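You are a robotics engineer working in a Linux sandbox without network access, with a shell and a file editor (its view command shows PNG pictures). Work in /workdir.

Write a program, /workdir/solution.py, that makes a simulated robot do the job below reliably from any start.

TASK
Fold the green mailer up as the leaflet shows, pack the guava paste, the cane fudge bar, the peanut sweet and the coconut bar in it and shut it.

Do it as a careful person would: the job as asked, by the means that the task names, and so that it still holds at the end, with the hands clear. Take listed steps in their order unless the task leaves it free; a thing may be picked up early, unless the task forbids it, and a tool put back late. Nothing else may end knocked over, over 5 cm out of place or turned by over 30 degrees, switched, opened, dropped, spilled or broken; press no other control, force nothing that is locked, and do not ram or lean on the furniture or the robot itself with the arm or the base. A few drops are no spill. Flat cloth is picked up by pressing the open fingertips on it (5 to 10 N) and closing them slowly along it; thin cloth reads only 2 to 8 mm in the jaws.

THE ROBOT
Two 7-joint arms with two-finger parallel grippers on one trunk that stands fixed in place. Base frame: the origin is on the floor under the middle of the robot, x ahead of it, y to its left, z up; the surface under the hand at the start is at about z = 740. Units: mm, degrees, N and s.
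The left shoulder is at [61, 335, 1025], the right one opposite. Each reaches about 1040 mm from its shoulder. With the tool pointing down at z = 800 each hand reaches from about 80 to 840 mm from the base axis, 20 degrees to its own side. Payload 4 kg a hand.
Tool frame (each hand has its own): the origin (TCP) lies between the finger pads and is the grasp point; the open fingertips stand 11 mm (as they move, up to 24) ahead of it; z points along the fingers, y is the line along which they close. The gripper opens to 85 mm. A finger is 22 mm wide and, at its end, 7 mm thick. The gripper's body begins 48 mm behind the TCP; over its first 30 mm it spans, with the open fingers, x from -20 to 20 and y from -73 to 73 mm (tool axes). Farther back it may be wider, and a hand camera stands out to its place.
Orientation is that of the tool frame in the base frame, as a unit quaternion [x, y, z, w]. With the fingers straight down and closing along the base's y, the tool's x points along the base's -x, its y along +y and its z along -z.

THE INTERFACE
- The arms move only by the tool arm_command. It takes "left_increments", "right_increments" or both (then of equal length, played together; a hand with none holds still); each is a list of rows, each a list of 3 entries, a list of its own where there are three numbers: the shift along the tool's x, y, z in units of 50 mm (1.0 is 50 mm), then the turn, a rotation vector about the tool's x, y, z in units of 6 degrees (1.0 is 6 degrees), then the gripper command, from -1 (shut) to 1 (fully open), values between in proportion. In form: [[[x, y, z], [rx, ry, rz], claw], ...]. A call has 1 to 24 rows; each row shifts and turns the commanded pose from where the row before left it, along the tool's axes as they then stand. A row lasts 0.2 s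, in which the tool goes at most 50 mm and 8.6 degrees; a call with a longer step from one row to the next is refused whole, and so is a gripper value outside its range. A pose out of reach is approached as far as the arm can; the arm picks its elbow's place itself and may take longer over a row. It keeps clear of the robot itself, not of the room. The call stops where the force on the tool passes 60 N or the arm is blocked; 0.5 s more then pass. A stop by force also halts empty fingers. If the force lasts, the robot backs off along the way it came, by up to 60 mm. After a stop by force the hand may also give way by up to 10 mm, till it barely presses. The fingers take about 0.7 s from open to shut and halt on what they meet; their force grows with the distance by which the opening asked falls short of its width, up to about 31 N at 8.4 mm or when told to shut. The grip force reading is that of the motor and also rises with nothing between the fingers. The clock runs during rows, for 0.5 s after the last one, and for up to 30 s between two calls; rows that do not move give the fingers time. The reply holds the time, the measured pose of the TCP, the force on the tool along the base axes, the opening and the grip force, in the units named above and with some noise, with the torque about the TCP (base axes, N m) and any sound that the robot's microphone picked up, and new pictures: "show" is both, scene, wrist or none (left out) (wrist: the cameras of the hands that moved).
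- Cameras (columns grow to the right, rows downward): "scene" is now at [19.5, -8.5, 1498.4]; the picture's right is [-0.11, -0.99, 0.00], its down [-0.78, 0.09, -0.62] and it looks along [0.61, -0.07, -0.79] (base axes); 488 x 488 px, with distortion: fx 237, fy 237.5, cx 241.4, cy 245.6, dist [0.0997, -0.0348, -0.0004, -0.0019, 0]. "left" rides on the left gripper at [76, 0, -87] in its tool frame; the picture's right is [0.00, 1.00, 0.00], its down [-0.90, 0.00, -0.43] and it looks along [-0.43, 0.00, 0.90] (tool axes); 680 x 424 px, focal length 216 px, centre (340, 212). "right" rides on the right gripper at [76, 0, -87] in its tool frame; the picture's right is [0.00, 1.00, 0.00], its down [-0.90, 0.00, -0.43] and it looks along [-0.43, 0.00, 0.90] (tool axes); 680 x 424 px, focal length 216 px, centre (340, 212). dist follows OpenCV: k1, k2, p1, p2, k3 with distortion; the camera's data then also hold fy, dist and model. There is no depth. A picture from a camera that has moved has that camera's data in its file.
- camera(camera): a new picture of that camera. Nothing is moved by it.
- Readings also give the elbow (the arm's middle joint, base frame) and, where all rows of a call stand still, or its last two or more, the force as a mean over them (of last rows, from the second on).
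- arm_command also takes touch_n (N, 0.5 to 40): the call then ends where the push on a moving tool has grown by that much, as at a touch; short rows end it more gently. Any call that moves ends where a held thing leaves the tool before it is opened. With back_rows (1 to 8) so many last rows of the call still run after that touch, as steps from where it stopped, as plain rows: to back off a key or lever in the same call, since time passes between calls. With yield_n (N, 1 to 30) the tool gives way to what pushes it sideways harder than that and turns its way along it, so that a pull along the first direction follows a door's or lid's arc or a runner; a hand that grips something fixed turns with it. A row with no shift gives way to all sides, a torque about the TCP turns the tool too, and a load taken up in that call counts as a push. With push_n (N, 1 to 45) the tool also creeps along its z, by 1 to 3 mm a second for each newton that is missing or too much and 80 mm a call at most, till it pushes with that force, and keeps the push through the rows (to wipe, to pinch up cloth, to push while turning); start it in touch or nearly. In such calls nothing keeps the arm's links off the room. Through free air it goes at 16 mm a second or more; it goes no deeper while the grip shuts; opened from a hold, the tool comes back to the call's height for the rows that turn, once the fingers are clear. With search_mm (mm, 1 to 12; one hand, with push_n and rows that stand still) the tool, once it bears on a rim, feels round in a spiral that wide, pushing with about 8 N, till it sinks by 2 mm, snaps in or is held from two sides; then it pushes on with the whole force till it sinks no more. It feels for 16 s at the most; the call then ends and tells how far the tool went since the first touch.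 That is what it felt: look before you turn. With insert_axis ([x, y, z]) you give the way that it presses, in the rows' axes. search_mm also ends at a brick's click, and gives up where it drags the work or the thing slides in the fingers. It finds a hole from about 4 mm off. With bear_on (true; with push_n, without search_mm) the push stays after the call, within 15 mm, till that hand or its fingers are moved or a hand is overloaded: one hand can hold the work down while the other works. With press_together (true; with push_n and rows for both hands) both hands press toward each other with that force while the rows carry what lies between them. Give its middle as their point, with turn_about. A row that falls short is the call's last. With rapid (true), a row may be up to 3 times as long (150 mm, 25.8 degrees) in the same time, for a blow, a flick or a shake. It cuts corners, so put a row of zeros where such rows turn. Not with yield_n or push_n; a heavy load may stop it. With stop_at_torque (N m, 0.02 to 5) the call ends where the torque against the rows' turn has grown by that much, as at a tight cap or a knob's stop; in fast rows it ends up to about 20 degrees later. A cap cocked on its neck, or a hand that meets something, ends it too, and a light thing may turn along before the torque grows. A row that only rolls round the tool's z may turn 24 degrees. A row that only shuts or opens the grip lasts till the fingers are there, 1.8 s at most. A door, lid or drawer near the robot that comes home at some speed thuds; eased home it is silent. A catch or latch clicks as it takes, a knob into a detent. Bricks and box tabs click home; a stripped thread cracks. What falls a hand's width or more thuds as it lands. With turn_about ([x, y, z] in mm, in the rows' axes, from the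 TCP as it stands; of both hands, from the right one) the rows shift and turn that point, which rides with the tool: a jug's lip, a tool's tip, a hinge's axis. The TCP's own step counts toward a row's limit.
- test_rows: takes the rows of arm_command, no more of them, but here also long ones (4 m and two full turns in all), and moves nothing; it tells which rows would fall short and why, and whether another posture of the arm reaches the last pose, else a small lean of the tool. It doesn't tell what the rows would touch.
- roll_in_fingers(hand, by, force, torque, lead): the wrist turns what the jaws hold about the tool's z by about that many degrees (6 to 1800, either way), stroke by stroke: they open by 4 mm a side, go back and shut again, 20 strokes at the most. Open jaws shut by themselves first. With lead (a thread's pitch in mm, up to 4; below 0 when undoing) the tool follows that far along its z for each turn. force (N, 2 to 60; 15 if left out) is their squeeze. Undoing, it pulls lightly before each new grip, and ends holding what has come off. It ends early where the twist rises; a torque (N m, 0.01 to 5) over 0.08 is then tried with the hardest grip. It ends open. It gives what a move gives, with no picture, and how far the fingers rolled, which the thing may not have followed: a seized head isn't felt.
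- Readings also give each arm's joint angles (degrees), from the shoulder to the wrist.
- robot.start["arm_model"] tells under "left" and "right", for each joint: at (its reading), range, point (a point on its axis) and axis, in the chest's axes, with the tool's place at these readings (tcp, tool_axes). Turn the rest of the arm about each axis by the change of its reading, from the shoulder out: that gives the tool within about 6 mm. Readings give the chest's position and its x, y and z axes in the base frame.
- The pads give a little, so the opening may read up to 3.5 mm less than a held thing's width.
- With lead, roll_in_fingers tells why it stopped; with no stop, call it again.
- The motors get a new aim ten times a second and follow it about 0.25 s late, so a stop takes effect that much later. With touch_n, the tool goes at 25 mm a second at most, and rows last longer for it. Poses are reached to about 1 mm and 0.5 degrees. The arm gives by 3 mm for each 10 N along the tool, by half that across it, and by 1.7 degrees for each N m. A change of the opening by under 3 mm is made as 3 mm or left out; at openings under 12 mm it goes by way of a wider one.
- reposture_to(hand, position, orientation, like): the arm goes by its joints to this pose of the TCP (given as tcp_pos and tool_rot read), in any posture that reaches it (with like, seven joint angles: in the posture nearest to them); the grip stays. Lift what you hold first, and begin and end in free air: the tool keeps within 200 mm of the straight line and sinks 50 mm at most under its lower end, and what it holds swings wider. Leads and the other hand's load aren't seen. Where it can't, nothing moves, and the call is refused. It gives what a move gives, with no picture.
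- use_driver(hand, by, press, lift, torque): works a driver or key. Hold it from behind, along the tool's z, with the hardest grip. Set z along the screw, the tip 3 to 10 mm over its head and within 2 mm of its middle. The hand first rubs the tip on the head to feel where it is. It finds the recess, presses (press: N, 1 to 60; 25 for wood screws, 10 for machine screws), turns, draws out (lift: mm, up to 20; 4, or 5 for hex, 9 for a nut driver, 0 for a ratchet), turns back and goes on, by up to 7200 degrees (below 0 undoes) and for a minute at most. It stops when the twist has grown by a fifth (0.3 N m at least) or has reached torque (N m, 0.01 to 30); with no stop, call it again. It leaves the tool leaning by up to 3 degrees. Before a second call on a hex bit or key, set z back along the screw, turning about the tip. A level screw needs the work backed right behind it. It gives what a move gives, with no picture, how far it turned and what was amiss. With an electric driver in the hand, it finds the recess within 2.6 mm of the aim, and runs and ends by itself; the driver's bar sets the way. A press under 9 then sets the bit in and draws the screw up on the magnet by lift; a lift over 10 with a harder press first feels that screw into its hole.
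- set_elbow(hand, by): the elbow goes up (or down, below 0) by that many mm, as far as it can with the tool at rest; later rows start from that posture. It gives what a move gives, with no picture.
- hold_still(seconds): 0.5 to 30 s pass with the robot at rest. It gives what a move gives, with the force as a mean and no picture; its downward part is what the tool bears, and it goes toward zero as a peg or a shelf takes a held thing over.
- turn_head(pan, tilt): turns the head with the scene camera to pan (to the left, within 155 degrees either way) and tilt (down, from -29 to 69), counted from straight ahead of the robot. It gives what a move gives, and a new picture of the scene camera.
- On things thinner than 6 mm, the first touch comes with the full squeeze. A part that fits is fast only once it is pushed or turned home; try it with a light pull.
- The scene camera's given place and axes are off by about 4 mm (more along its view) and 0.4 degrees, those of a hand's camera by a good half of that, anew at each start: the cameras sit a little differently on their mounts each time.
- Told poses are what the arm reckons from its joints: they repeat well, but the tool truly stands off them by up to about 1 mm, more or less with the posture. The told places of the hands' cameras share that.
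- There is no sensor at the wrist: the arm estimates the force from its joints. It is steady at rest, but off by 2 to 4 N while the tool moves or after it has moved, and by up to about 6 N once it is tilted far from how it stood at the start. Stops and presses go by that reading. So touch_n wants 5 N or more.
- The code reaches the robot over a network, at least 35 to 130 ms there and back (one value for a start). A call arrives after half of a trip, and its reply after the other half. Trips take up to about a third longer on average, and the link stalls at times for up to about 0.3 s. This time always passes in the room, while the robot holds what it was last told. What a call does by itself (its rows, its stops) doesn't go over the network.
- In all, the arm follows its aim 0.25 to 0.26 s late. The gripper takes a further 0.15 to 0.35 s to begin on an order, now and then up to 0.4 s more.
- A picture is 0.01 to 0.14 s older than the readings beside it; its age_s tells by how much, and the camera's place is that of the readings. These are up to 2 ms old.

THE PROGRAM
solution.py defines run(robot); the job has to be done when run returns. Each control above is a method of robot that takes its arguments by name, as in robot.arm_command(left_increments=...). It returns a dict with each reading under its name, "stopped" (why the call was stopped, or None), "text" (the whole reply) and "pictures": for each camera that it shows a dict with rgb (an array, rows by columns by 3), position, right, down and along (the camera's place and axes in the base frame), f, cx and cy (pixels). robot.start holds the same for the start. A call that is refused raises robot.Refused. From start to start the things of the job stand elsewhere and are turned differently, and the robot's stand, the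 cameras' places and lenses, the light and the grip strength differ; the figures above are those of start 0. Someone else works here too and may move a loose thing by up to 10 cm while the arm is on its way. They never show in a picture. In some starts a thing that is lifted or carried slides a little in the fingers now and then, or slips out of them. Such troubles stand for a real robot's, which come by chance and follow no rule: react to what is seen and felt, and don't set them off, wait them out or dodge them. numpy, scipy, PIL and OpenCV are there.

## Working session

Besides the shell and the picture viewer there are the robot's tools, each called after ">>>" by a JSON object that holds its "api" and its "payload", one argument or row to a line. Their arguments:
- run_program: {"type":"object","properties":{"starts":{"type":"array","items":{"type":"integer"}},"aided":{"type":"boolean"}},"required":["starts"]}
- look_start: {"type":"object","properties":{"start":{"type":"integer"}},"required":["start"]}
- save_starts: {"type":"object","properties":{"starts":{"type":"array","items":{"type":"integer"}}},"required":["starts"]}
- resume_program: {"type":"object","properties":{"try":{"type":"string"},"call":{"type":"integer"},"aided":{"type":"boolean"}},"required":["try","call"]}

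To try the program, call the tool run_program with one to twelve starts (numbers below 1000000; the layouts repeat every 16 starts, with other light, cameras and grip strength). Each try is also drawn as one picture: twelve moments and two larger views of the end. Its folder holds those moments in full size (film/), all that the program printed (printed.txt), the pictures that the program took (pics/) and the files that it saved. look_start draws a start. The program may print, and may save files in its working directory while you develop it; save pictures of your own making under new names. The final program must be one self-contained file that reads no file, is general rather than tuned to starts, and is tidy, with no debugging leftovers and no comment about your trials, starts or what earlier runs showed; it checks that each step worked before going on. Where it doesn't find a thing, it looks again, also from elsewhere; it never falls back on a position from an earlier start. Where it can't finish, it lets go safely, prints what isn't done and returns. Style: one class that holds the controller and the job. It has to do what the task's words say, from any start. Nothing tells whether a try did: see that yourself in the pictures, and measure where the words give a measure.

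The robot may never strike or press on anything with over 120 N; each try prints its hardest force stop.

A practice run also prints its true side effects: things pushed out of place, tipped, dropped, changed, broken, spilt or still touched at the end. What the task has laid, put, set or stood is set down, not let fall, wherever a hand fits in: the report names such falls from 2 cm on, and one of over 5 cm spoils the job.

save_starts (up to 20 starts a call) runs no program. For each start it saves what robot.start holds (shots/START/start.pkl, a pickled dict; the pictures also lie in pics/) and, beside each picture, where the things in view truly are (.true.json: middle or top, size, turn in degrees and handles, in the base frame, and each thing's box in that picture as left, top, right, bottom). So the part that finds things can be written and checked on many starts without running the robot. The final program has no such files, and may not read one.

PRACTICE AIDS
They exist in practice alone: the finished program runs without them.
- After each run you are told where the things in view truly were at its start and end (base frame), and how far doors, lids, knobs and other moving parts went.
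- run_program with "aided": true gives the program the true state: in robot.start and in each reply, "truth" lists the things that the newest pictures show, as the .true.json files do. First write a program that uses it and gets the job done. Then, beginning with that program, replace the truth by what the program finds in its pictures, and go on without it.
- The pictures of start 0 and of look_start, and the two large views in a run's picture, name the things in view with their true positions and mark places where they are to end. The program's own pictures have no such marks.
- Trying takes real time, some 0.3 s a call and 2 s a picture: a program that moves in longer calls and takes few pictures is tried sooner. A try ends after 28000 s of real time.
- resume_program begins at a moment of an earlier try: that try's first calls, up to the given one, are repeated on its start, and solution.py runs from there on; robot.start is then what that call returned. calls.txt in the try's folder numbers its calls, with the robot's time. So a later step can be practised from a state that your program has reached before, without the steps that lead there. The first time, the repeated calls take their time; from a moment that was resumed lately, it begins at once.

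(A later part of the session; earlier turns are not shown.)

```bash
        hinge, along, inward = self.lid_axes(HALF_SHUT)
        tuck = along * cosd(fold) + inward * sind(fold)
        return self.at(*(hinge + along * 105 + tuck * 41 + [u + TIP, 0, 0])), self.tool_axes(-tuck, [-1, 0, 0]), opening

    def brace(self, lid, back=1, up=0):
        """The left hand lying on the lid with its fingertips behind the back wall, so that lid and box both stay."""
        hinge, along, inward = self.lid_axes(lid - 36)
        return self.at(*(hinge + [0, back, up] - inward * 11.5 + along * (TIP - 17))), self.tool_axes([1, 0, 0], -along), 0

    def edge_at(self, point, into, orientation):
        """The waypoint at which the fingertips' leading edge, going along into, is at a point."""
        x, y, _ = orientation.T @ self.axes() @ into
        return self.at(*point) - orientation @ [11 * np.tanh(3 * x), 7 * np.tanh(3 * y), TIP], orientation, 0

    def has_card(self, k):
        return 1.2 < self.width(k) < 6

    def fold_wings(self):
        """Pinch both wings, fold them in and lean the lid by them until they are inside the walls."""
        self.watch(1, -1, check=['lid', ('wing', 1), ('wing', -1), 'tuck'])
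        lid, folds = self.angles['lid'], {k: self.angles['wing', k] for k in HANDS}
        self.move_both({k: [(self.at(260 * k, 0, 300),)] for k in HANDS})
        for k in HANDS:
            self.reposture(k, self.aim[k][0], self.on_wing(k, 0, 0)[1], ELBOW_OUT_CAMERA_IN)
        self.move_both({k: [self.on_wing(k, folds[k], lid, 125, 40)] for k in HANDS})
        self.move_both({k: [self.on_wing(k, folds[k], lid, 68, 40), self.on_wing(k, folds[k], lid)] for k in HANDS}, step=20, rest=4)
        if not all(map(self.has_card, HANDS)):
            raise RuntimeError('a wing is not between the fingers')
        self.move_both({k: [self.on_wing(k, fold, lid) for fold in np.linspace(folds[k], 93, 9)[1:]] for k in HANDS}, turn=6)
        self.move_both({k: [self.on_wing(k, 93, angle) for angle in np.linspace(lid, HALF_SHUT, 9)[1:]]
                        + [self.on_wing(k, 90, HALF_SHUT)] for k in HANDS}, turn=4, rest=2)
        if not all(map(self.has_card, HANDS)):
            raise RuntimeError('a wing has slipped from the fingers')

    def leave_wing(self, k):
        self.move(k, self.on_wing(k, 90, HALF_SHUT, 68, 16), rest=3)
        self.move(k, self.on_wing(k, 90, HALF_SHUT, 125, 16), step=20)

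    def fold_tuck(self):
        """The right hand takes the tuck flap and folds it, while the left changes over to bracing the lid."""
        start = self.angles['tuck']
        self.leave_wing(1)
        self.move(1, self.shifted(1, 70, 0, 0), self.on_tuck(start, 130, 50))
        self.move(1, self.on_tuck(start, 66, 50), self.on_tuck(start), step=20, rest=4)
        if not self.has_card(1):
            raise RuntimeError('the tuck flap is not between the fingers')
        self.leave_wing(-1)
        above = self.brace(HALF_SHUT, 25, 60)
        self.move(-1, self.shifted(-1, -70, 0, 0), (self.at(-170, 10, 190), *above[1:]),
                  (above[0] + self.axes() @ [-100, 0, 20],), above)
        self.move(-1, self.brace(HALF_SHUT, 12, 8), self.brace(HALF_SHUT), step=15)
        self.move(1, *map(self.on_tuck, np.linspace(start, 95, 13)[1:]), turn=2, rest=5)
        self.move(1, *map(self.on_tuck, np.linspace(95, 58, 5)[1:]), turn=3)
        self.move(1, self.on_tuck(58, 66, 24), rest=3)
        self.move(1, self.on_tuck(58, 130, 24))

    def close_lid(self):
        """A fingertip steers the tuck flap inside the front wall as the lid comes down; then the lid is pressed home."""
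        steering = self.lean(1, 58, -40, 130)

        def on_flap(lid, fold, radius=45):
            hinge, along, inward = self.lid_axes(lid)
            normal = inward * cosd(fold) - along * sind(fold)
            point = hinge + along * 105 + (along * cosd(fold) + inward * sind(fold)) * radius - normal * SKIN
            return self.edge_at(point, normal, steering)

        def on_lid(h):
            return self.edge_at((0, -44, h), -UP, self.brace(HALF_SHUT)[1])

        self.move(1, (self.at(150, -90, 170), steering, 0), on_flap(HALF_SHUT, 10))
        self.move(1, *[on_flap(HALF_SHUT, fold, min(45, 72 - 0.295 * fold)) for fold in range(40, 121, 10)], step=8)
        self.move_both({1: [on_flap(60, 120, 36), on_flap(64, 118, 33), on_flap(69, 112, 27)],
                        -1: [self.brace(60), self.brace(64), self.brace(69)]}, step=12)
        self.move(1, self.shifted(1, 15, -25, 10), self.shifted(1, 120, -30, 30))
        self.move(-1, self.brace(76), self.brace(83), self.brace(88), turn=3)
        self.move(-1, self.brace(80, 10, 25), self.brace(HALF_SHUT, 0, 60), on_lid(110), on_lid(85))
        self.move(-1, on_lid(60), on_lid(50), step=5, rest=5)
        self.move(-1, self.raised(-1, 100))

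    def shut(self):
        self.fold_wings()
        self.fold_tuck()
        self.close_lid()
        self.angles.update({'lid': 90, 'tuck': 90, ('wing', 1): 90, ('wing', -1): 90})
        self.go_home()
        self.watch(1, -1, check=['lid', 'tuck', ('wing', 1), ('wing', -1)])
        if min(self.angles[name] for name in ('lid', 'tuck', ('wing', 1), ('wing', -1))) < 80:
            raise RuntimeError('the lid is not shut')
        self.move_both({k: [self.raised(k, 100)] for k in HANDS})

    # ---------------------------------------------------------------- the whole job

    def steps(self):
        return [('finding the things', self.survey),
                ("bringing the mailer to the table's edge", self.position),
                ('raising the back wall', self.back_wall),
                ('raising the front wall', self.front_wall),
                ('turning the right ears in', lambda: self.ears(1)),
                ('turning the left ears in', lambda: self.ears(-1)),
                ('squaring the walls', self.square),
                ('rolling the left side in', self.left_side),
                ('rolling the right side in', self.right_side),
                ('moving the box back from the edge', self.carry_in),
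                ('packing the sweets', self.pack),
                ('shutting the lid', self.shut)]

    def attempt(self, what, step):
        """Do a step; after trouble, clear the hands and try it again."""
        for _ in range(3):
            try:
                step()
                return True
            except (RuntimeError, self.robot.Refused) as trouble:
                print(f'Trouble in {what}: {trouble}')
            try:
                self.withdraw()
            except (RuntimeError, self.robot.Refused) as trouble:
                print(f'Trouble in clearing the hands: {trouble}')
        return False

    def work(self):
        steps = self.steps()
        for index, (what, step) in enumerate(steps):
            if not self.attempt(what, step):
                print('Not done: ' + '; '.join(what for what, _ in steps[index:]))
                return
        print('The mailer is folded, packed and shut.')


def run(robot):
    Job(robot).work()
E
python3 - <<'E'
s=open('/workdir/src/a_head.py').read()
s=s.replace("""
# The die-cut blank.""","""CREASE_TIME = 16  # seconds that a wall is held overbent, so that it springs back to upright
HALF_SHUT = 56  # the lid's angle while the tuck flap is folded
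PIVOT = (0, 48)  # the middle of the flat blank
WORK_ZONE = [(-260, 260, -50, 80), (-150, 300, 80, 280)]  # the table that the hands need while they fold

# The die-cut blank.""")
open('/workdir/src/a_head.py','w').write(s)
E
cat > dev/aid.py <<'E'


# ======================================================================== development harness (not in the final program)
import os, sys, pickle, builtins, json, traceback
START = int(os.getcwd().split('start')[-1].split('_')[0])
def log(*a):
    with open('log.txt', 'a') as f: builtins.print(*a, file=f)
def print(*a): log('!!', *a); builtins.print(*a)
def short(n): return n if isinstance(n, str) else 'LR'[n[1] > 0] + ''.join(w[:3] for w in n[0].split())
TRUE = {'front wall': 'front', 'back wall': 'back', 'lid': 'lid', 'tuck flap': 'tuck'}
for k_, h_ in HANDS.items():
    TRUE.update({f'{h_} front ear': ('front ear', k_), f'{h_} back ear': ('back ear', k_), f'{h_} outer wall': ('outer', k_), f'{h_} wall top': ('top', k_), f'{h_} inner wall': ('inner', k_), f'{h_} lid wing': ('wing', k_)})
class Spy:
    def __init__(s, robot): s.r = robot; s.start = robot.start; s.Refused = robot.Refused; s.n = 0; s.truth = {}
    def __getattr__(s, name):
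        def call(**kw):
            out = getattr(s.r, name)(**kw); s.n += 1
            for t in out.get('truth') or []: s.truth[t['name']] = t
            if name != 'camera':
                for l in out['text'].split('\n'):
                    if l and not l.startswith(('left_', 'right_', 'time_s', 'chest', 'head', 'left joints', 'right joints')): log('    >>', l)
                with open('joints.txt', 'a') as f: builtins.print(json.dumps([s.job.where()] + [[out[h + '_tcp_pos'], out[h + '_tool_rot'], out[h + '_joint angles']] for h in ('left', 'right')]), file=f)
            return out
        return call
class Dev(Job):
    KEEP = ('aim', 'grip', 'mount', 'box', 'angles', 'sweets', 'packed', 'edge', 'clicks', 'table_views')
    def __init__(s, robot):
        spy = Spy(robot); spy.job = s; super().__init__(spy); s.sur = type(robot).__name__ == 'Sim'; s.raw = robot; s.nlook = 0; s.n0 = 0; s.first = 0; s.last = 99; s.shots = []
    def where(s):
        f = sys._getframe(1)
        while f and (f.f_code.co_name in ('call', 'where', 'move', 'move_both', 'wait', 'reposture', 'look', '<genexpr>', 'picture', 'watch', 'sight', '<listcomp>')): f = f.f_back
        return f'{f.f_code.co_name}:{f.f_lineno}'
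    def move_both(s, ways, *a, **kw):
        try: return super().move_both(ways, *a, **kw)
        finally:
            L = s.state; o = []; f = lambda v: ','.join(f'{x:.0f}' for x in v); A = s.axes().T
            for k in ways:
                h = HANDS[k]; p, R = s.pose(k); e = A @ (p - s.aim[k][0]); F = A @ L[h + '_force']; an = np.linalg.norm(Rotation.from_matrix(R @ s.aim[k][1].T).as_rotvec(degrees=True))
                t = (f' e={f(e)} F={f(F)}' if np.abs(e).max() > 2.6 or np.abs(F).max() > 5.5 else '') + (f' a={an:.0f}' if an > 2.5 else '') + (f" w={L[h + '_gripper_width']}/{L[h + '_gripper_force']:.0f}N" if abs(s.width(k) - s.grip[k]) > 1.1 else '')
                if t: o.append(h[0].upper() + t)
            log(f"[{s.where()}] {L['time_s']}", *o)
    def picture(s, camera):
        r = s.robot.camera(camera=camera); s.shots.append((camera, r['pictures'][camera])); return s.view(camera, r['pictures'][camera])
    def dump(s, tag, **more):
        if not s.sur: pickle.dump(dict(tag=tag, t=s.state['time_s'], shots=s.shots, truth=dict(s.robot.truth), mount=s.mount, after=(s.box, dict(s.angles)), **more), open(f'look{s.nlook:02}.pkl', 'wb'))
        s.nlook += 1; s.shots = []
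    def compare(s, tag, check=()):
        T = s.robot.truth; b = T.get('green mailer'); o = [f'{s.box[0]:.1f},{s.box[1]:.1f},{s.box[2]:.1f}']
        if b: o.append(f"err {s.box[0] - b['centre'][0]:.1f},{s.box[1] - b['centre'][1]:.1f},{wrap(s.box[2] - b['yaw']):.1f}" + (f" tilt {b['tilt']}" if b['tilt'] > .5 else ''))
        for n, key in TRUE.items():
            t = T.get('green mailer ' + n); mine = s.angles[key]
            if t and (abs(t['now'] - mine) > (4 if isinstance(key, str) else 17) or key in check) or not t and not b and (key in check or key in ('front', 'back')): o.append(f"{short(key)}={mine:.0f}" + (f"/{t['now']:.0f}" if t else ''))
        log(f'  {tag}#{s.nlook}', *o)
    def look(s, *hands, check=()):
        s.robot.truth = {}; s.shots = []; before = (s.box, dict(s.angles))
        try: return super().look(*hands, check=check)
        finally: s.compare('look ' + s.where().split(':')[0], check); s.dump('look', before=before, check=check)
    def survey(s):
        try: super().survey()
        finally: s.compare('survey'); log('   edge', np.round(s.edge, 3) if s.edge is not None else None, *[np.round(m, 1).tolist() for m in s.mount.values()]); s.dump('survey')
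    def sight(s, views, name, centre, span, floor=0.):
        best = max((s.spot(v, name, centre, span, floor) for v in views), key=lambda m: m[0]); t = s.robot.truth.get(name); p = best[1]
        if s.sur: return np.array([*t['centre'][:2], t['yaw']], float) if (np.abs(np.array(t['centre'][:2]) - centre) <= span).all() else None
        spot = s.spot; s.spot = lambda *a: best
        try: out = super().sight(views[:1], name, centre, span, floor)
        finally: del s.spot
        log(f'  sight#{s.nlook}', name[:5], f'{best[0]:.2f}', 'NONE' if out is None else '', '' if p is None else f'{p[0]:.0f},{p[1]:.0f},{p[2]:.0f}' + (f" err {p[0] - t['centre'][0]:.1f},{p[1] - t['centre'][1]:.1f},{wrap(p[2] - t['yaw'], 180):.0f} z{t['centre'][2]:.0f}" if t else ''))
        if len(views) == 1: s.dump('sight', name=name, args=(centre, span, floor))
        return out
    def attempt(s, what, step):
        i = [w for w, _ in s.steps()].index(what)
        if i < s.first: return True
        if i > s.last: return False
        log(f"== step {i} {what} call {s.n0 + s.robot.n} t={s.state['time_s']}")
        pickle.dump(({k: getattr(s, k, None) for k in s.KEEP}, s.n0 + s.robot.n), open(f'step{i}.pkl', 'wb'))
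        if s.sur: s.raw.save(f'sim{i}.pkl')
        ok = super().attempt(what, step)
        if s.sur: s.raw.snap(what[-22:])
        return ok
    def withdraw(s):
        log('   TRUE', *[f"{short(TRUE[t['name'][13:]])}={t['now']:.0f}" if 'now' in t else f"{t['name'][:5]}{t['centre']}{t['yaw']}" for c in CAMERAS for t in s.robot.camera(camera=c).get('truth') or [] if 'centre' in t or 'now' in t][:22])
        if GIVE_UP: raise SystemExit
        super().withdraw()
    def resume(s, folder, i):
        kept, s.n0 = pickle.load(open(f'/workdir/{folder}/step{i}.pkl', 'rb')); s.__dict__.update(kept); s.first = i
        log('resumed', [np.round(s.pose(k)[0] - s.aim[k][0], 1).tolist() for k in HANDS])
GIVE_UP = False
def run(robot):
    j = Dev(robot)
    try: plan(j)
    except SystemExit: pass
    except Exception: log(traceback.format_exc()); raise
def plan(j): j.work()
E
cat > mk.sh <<'E'
#!/bin/bash
cd /workdir; cat src/[a-e]_*.py "$@" > solution.py
E
cat > sg.sh <<'E'
#!/bin/bash
st=$1; shift; cd /workdir
python3 sur/go.py $st src/[a-e]_*.py dev/aid.py "$@"; cat tmp/s_start$st/log.txt | ./flt.sh
E
cat > flt.sh <<'E'
#!/bin/bash
sed -E 's/ wall//g; s/left /L/g; s/right /R/g; s/base\/[lr].pad [0-9.]+;? ?//; s/[^:;]* 0\.[0-9](;|$)//g' | grep -vE '^\[[^]]*\] [0-9.]+$|contacts: *$|>> *$' | { [ "$1" = n ] && cat || grep -v 'near:'; } | cut -c1-200
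E
sed -i 's/    images=False/    images=True/' sur/sim.py
sed -i "s/s.warn.append('click '+side)/s.warn.append('click, click '+side)/" sur/sim.py
echo "GIVE_UP=True" > tmp/p.py; time ./sg.sh 10 tmp/p.py 2>&1 | tail -70
```

```text
== step 2 raising the back call 41 t=44.1
  look back_wall#4 456.5,-1.3,-90.0 err 0.5,0.3,-0.1 back=0/-0
    >> WARN Lj4 limit
    >> contacts: r.back/Rlid wing 1.9
[press:784] 54.4 L e=-0,0,17 F=-0,1,30
    >> contacts: r.back/Rlid wing 2.5
    >> contacts: r.back/Rlid wing 2.0
    >> contacts: r.back/Rlid wing 2.3; lid/r.back 7.0; l.plug/tuck flap 2.0
[back_wall:821] 61.1 R e=1,3,6 F=2,7,10
    >> contacts: l.plug/tuck flap 1.9
    >> contacts: l.plug/tuck flap 1.5; back/r.back 1.6
  look back_wall#5 452.2,-1.3,-91.2 err 0.0,0.1,0.0 back=82/84
== step 3 raising the front call 59 t=82.5
    >> WARN Lj4 limit; Lj5 limit
    >> WARN Lj5 limit
    >> contacts: base/l.back 12.4
    >> WARN Lj5 limit
[press:784] 86.4 L e=-2,0,14 F=-5,0,24
    >> contacts: base/l.back 12.0
    >> contacts: base/l.back 12.6; front/r.back 4.2
[front_wall:847] 92.2 R e=-0,-3,3 F=-0,-7,6
    >> contacts: base/l.back 12.7
    >> contacts: base/l.back 12.7
    >> contacts: base/l.back 12.6
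    >> contacts: base/l.back 7.9
    >> WARN Lj5 limit
[press:784] 112.9 L e=-2,0,15 F=-5,0,25
  look front_wall#6 457.1,-2.8,-89.6 err 0.2,-0.0,-0.1 front=86/84
== step 4 turning the Rears in call 74 t=115.3
    >> contacts: r.back/Rback ear 3.5
    >> contacts: r.back/Rfront ear 3.5
  look ears#7 457.2,-2.7,-89.6 err 0.3,-0.0,-0.1 Rfroear=90/89 Rbacear=90/89
== step 5 turning the Lears in call 85 t=135.2
[press:784] 140.0 R e=2,0,15 F=5,0,26
  look ears#8 457.0,-1.8,-89.6 err 0.3,0.2,-0.1
    >> contacts: l.back/Lback ear 2.6
    >> contacts: l.back/Lfront ear 2.7
    >> WARN Lj5 limit
    >> WARN Lj5 limit
    >> WARN Lj5 limit
  look ears#9 456.7,-1.5,-89.6 err 0.1,0.4,-0.1 front=88/84 Lfroear=90/89 Lbacear=90/89
== step 6 squaring thes call 103 t=160.8
    >> WARN Lj5 limit
    >> WARN Lj5 limit
    >> WARN Lj5 limit
    >> WARN Lj5 limit
  look square#10 456.8,-1.4,-89.6 err 0.1,0.5,0.0
[drag:741] 172.1 R e=0,4,15 F=1,10,25
[drag:742] 172.6 R e=0,0,15 F=0,0,25
  look drag#11 428.6,-0.3,-89.7 err 0.4,0.4,0.1
== step 7 rolling the Lside in call 115 t=172.6
    >> contacts: l.back/Linner 2.4
[side_wall:940] 179.7 L w=45.4/-8N
[side_wall:941] 182.0 L w=45.7/-7N
    >> WARN Lj5 limit; hands 7mm apart l.bcoupler/r.adriver
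[side_wall:943] 183.3 L w=38.7/-7N
    >> WARN hands 0mm apart l.bcoupler/r.adriver
[side_wall:944] 184.8 L w=23.9/-5N
    >> WARN hands 0mm apart l.bcoupler/r.acoupler
[side_wall:945] 185.9 L w=16.1/-4N
    >> WARN click, click left
[side_wall:946] 187.2 L e=-0,-0,3 F=-1,-0,5 w=7.9/31N
[side_wall:954] 188.5 L w=41.4/-8N
    >> WARN Lj5 limit
[side_wall:955] 189.2 L w=41.4/-8N
[seat:962] 192.2 L e=-0,-0,11 F=-0,-0,18
[seat:962] 194.8 L e=-0,-0,13 F=-1,-0,23
[seat:962] 198.0 L e=-0,-0,14 F=-1,0,23
!! Trouble in rolling the Lside in: the side's tabs do not click home
   TRUE green[428.2, -1.0, 741.1]-89.8 guava[524.0, 336.0, 750.0]-89.0 cane [772.0, 323.0, 750.0]-90.0 peanu[505.0, -361.0, 749.0]149.0 cocon[717.0, -360.0, 749.0]180.0 front=85 back=85 lid=-0 tuck=-0
real	0m40.152s
user	0m39.123s
sys	0m1.240s
```

```bash
cd /workdir && ls && wc -l src/*.py && cat src/a_head.py src/b_motion.py
```

```text
dev
f2.sh
flt.sh
jt.py
lg.sh
mk.sh
mont.py
pics
rl.sh
runs
sg.sh
shots
solution.py
src
start0
sur
tmp
  103 src/a_head.py
  111 src/b_motion.py
  221 src/c_vision.py
   88 src/d_vision2.py
  633 src/e_job.py
 1156 total
"""Fold the green mailer, pack the four sweets in it and shut it.

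Box coordinates: u runs along the mailer's long side, v from its front wall to its lid and h up from the
table. A hand, and the side of the box that it works on, is k = 1 (right) or k = -1 (left).
"""
import cv2
import numpy as np
from scipy.optimize import minimize
from scipy.spatial.transform import Rotation

HANDS = {1: 'right', -1: 'left'}
CAMERAS = ('scene', 'left', 'right')
TABLE = 740.0
UP = np.array([0.0, 0.0, 1.0])
DOWN = np.diag([-1.0, 1.0, -1.0])  # fingers down, closing along y, camera toward the robot
ELBOW_OUT = [-35, 38, -75, 88, 35, 84, 138]  # joint angles to start work from
ELBOW_OUT_CAMERA_IN = [-25, 70, -92, 65, 68, 97, 40]
SKIN = 1.25  # half the card's thickness
TIP = 24.2  # the shut fingertips stand this far ahead of the TCP
CREASE_TIME = 16  # seconds that a wall is held overbent, so that it springs back to upright
HALF_SHUT = 56  # the lid's angle while the tuck flap is folded
PIVOT = (0, 48)  # the middle of the flat blank
WORK_ZONE = [(-260, 260, -50, 80), (-150, 300, 80, 280)]  # the table that the hands need while they fold

# The die-cut blank. Panel: (parent, point on its crease, axis of the crease, outline).
PANELS = {
    'base': (None, None, None, [(-93, -54), (93, -54), (93, 54), (-93, 54)]),
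    'front': ('base', (0, -54), (-1, 0), [(-89.5, -111.5), (89.5, -111.5), (89.5, -54), (-89.5, -54)]),
    'back': ('base', (0, 54), (1, 0), [(-89.5, 54), (89.5, 54), (89.5, 112), (-89.5, 112)]),
    'lid': ('back', (0, 112), (1, 0), [(-83, 112), (83, 112), (83, 217), (-83, 217)]),
    'tuck': ('lid', (0, 217), (1, 0), [(-77.5, 217), (77.5, 217), (77.5, 249), (71.5, 261.5), (58, 268),
                                       (-58, 268), (-71.5, 261.5), (-77.5, 249)]),
}
EAR = [(89.5, 57), (136, 57), (139, 61), (139, 93), (114.5, 107.5), (89.5, 109)]
SIDE = {
    'front ear': ('front', 89.5, [(u, -v) for u, v in EAR]),
    'back ear': ('back', 89.5, EAR),
    'outer': ('base', 93, [(93, -55), (151, -55), (151, 55), (93, 55)]),
    'top': ('outer', 151, [(151, -51), (158, -51), (158, 51), (151, 51)]),
    'inner': ('top', 158, [(158, -51), (213.5, -48), (213.5, 48), (158, 51)]),
    'wing': ('lid', 83, [(83, 113), (98, 119), (110, 129), (122.5, 144), (130.5, 159), (130.5, 192), (83, 209.5)]),
}
PANELS.update({(name, k): ((parent, k) if parent in SIDE else parent, (crease * k, 0), (0, -k),
                           [(u * k, v) for u, v in outline])
               for k in HANDS for name, (parent, crease, outline) in SIDE.items()})

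# Sweet: length, width, height, whether its wrapper is dark with light print, and the ranges of its top's
# redness (log r/g) and yellowness (log gg/rb) against the table's.
SWEETS = {
    'coconut bar': (68, 34, 18, False, (-0.45, -0.13), (-0.15, 0.08)),
    'peanut sweet': (58, 38, 18, False, (-0.35, -0.04), (0.07, 3.0)),
    'guava paste': (66, 40, 20, True, (0.15, 3.0), (-3.0, -0.3)),
    'cane fudge bar': (64, 38, 20, True, (-0.14, 0.15), (-0.22, 0.35)),
}


def sind(angle):
    return np.sin(np.radians(angle))


def cosd(angle):
    return np.cos(np.radians(angle))


def wrap(angle, period=360):
    return (angle + period / 2) % period - period / 2


def rot(axis, angle):
    """Matrix of a turn by angle degrees about axis."""
    return cv2.Rodrigues(np.asarray(axis, float) * np.radians(angle) / np.linalg.norm(axis))[0]


def reach(opening):
    """How far the fingertips stand ahead of the TCP at this opening."""
    return np.sqrt(57.5 ** 2 - (opening / 2 - 5.5) ** 2) - 33


class Job:
    """The controller and the job. A step that can't be finished raises RuntimeError."""

    def __init__(self, robot):
        self.robot = robot
        self.state = robot.start
        self.aim = {k: self.pose(k) for k in HANDS}
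        self.grip = {k: min(85.0, self.width(k)) for k in HANDS}
        self.mount = {camera: np.zeros(6) for camera in CAMERAS}
        self.box = np.zeros(3)
        self.angles = dict.fromkeys(PANELS, 0.0)
        self.rim, self.face = self.samples()
        self.sweets = {}
        self.packed = []
        self.edge = None
        self.clicks = 0

    def pose(self, k):
        hand = HANDS[k]
        return (np.array(self.state[hand + '_tcp_pos'], float),
                Rotation.from_quat(self.state[hand + '_tool_rot']).as_matrix())

    def width(self, k):
        return float(self.state[HANDS[k] + '_gripper_width'])

    # ---------------------------------------------------------------- moving

    def path(self, k, way, step, turn):
        """One pose a row through the waypoints (position, orientation, opening); what is left out stays."""
        now, poses = (*self.aim[k], self.grip[k]), []
        for point in way:
            goal = [old if new is None else new for old, new in zip(now, (*point, None, None))]
            shift = np.asarray(goal[0], float) - now[0]
            twist = Rotation.from_matrix(now[1].T @ goal[1]).as_rotvec()
            count = int(max(np.linalg.norm(shift) / step, np.degrees(np.linalg.norm(twist)) / turn) - 1e-6) + 1
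            poses += [(now[0] + shift * i / count, now[1] @ cv2.Rodrigues(twist * i / count)[0], goal[2])
                      for i in range(1, count + 1)]
            now = poses[-1]
        return poses or [now]

    def row(self, k, position, orientation, opening):
        last_position, last_orientation = self.aim[k]
        self.aim[k], self.grip[k] = (position, orientation), opening
        return [(last_orientation.T @ (position - last_position) / 50).round(6).tolist(),
                (Rotation.from_matrix(last_orientation.T @ orientation).as_rotvec(degrees=True) / 6).round(6).tolist(),
                float(np.clip(opening / 42.5 - 1, -1, 1))]

    def move_both(self, ways, step=45, turn=8, rest=0, loaded=False, **options):
        """Play each hand's waypoints together, step mm and turn degrees a row, then rest so many rows.

        Returns False where a touch ended the move or, in a loaded move, the load left the fingers.
        """
        paths = {k: self.path(k, way, step, turn) for k, way in ways.items()}
        count = max(map(len, paths.values())) + rest
        paths = {k: poses + poses[-1:] * (count - len(poses)) for k, poses in paths.items()}
        for first in range(0, count, 24):
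            rows = {HANDS[k] + '_increments': [self.row(k, *pose) for pose in poses[first:first + 24]]
                    for k, poses in paths.items()}
            self.state = self.robot.arm_command(**rows, **options)
            stopped, text = self.state['stopped'], self.state['text']
            self.clicks += text.count('click')
            if not stopped and 'short by' not in text:
                continue
            aimed, self.aim = self.aim, {k: self.pose(k) for k in HANDS}
            if stopped and 'held thing' in text and not loaded:
                done = first + int(text.split('in row ')[1].split()[0].strip(':,')) - 1
                rest_of_way = {k: paths[k][done:] if k in paths else [aimed[k]] for k in HANDS}
                return self.move_both(rest_of_way, max(step, 25), turn, **options)
            if stopped and ('held thing' in text or 'touch_n' in options):
                return False
            raise RuntimeError(stopped or 'a pose is out of reach')
        return True

    def move(self, k, *way, **options):
        return self.move_both({k: way}, **options)

    def wait(self, seconds):
        self.state = self.robot.hold_still(seconds=seconds)

    def raised(self, k, by):
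        return (self.aim[k][0] + UP * by,)

    def drawn_back(self, k, by):
        return (self.aim[k][0] - self.aim[k][1][:, 2] * by,)

    def reposture(self, k, position, orientation, like):
        self.state = self.robot.reposture_to(hand=HANDS[k], position=[float(x) for x in position],
                                             orientation=Rotation.from_matrix(orientation).as_quat().tolist(), like=like)
        self.aim[k] = np.array(position, float), orientation

    def go_home(self):
        """Both hands high over the table's sides, fingers down, each arm with its elbow out and its wrist unwound."""
        self.move_both({k: [self.raised(k, max(0, TABLE + 200 - self.aim[k][0][2])),
                            (np.array([520, -330 * k, 1070]),)] for k in HANDS})
        for k in HANDS:
            self.reposture(k, self.aim[k][0], DOWN, ELBOW_OUT)

    def withdraw(self):
        """Let go and bring both hands clear, wherever they are."""
        self.aim = {k: self.pose(k) for k in HANDS}
        self.move_both({k: [(None, None, max(self.grip[k], self.width(k) + 22) if self.width(k) > 1.5 else None)]
                        for k in HANDS}, rest=4)
        self.move_both({k: [self.drawn_back(k, 90)] for k in HANDS}, step=20)
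        self.go_home()

    # ---------------------------------------------------------------- poses in box coordinates

    def axes(self):
        return rot(UP, self.box[2])

    def at(self, u, v, h):
        return np.array([*self.box[:2], TABLE]) + self.axes() @ [u, v, h]

    def shifted(self, k, u, v, h):
        return (self.aim[k][0] + self.axes() @ [u, v, h],)

    def lean(self, k, tilt=0, toward=0, yaw=0):
        """Fingers down and closing along u, the wrist leaning by tilt toward an azimuth (0 outward, 90 the lid)."""
        axis = [-sind(toward), k * cosd(toward), 0]
        return self.axes() @ rot(axis, tilt) @ rot(UP, 90 + k * yaw) @ DOWN

    def tip_at(self, u, v, h, orientation, opening=0):
        """The waypoint that puts the middle of the fingertips at a point."""
        return self.at(u, v, h) - orientation[:, 2] * reach(opening), orientation, opening

    def touch(self, point, into, orientation):
        """The waypoint at which the shut fingertips touch the plane through point, going along into."""
        normal = self.axes() @ into
        x, y, z = orientation.T @ normal
        proud = 11 * abs(x) + max(7 * abs(y), 12 * abs(y) - 6 * z)
        return self.at(*point) - orientation[:, 2] * TIP - normal * proud, orientation, 0

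    def perch(self, k):
        """The waypoint beside the box from which the hand's camera looks down on it."""
        return self.tip_at(215 * k, 50, 135, self.lean(k, 15))
```

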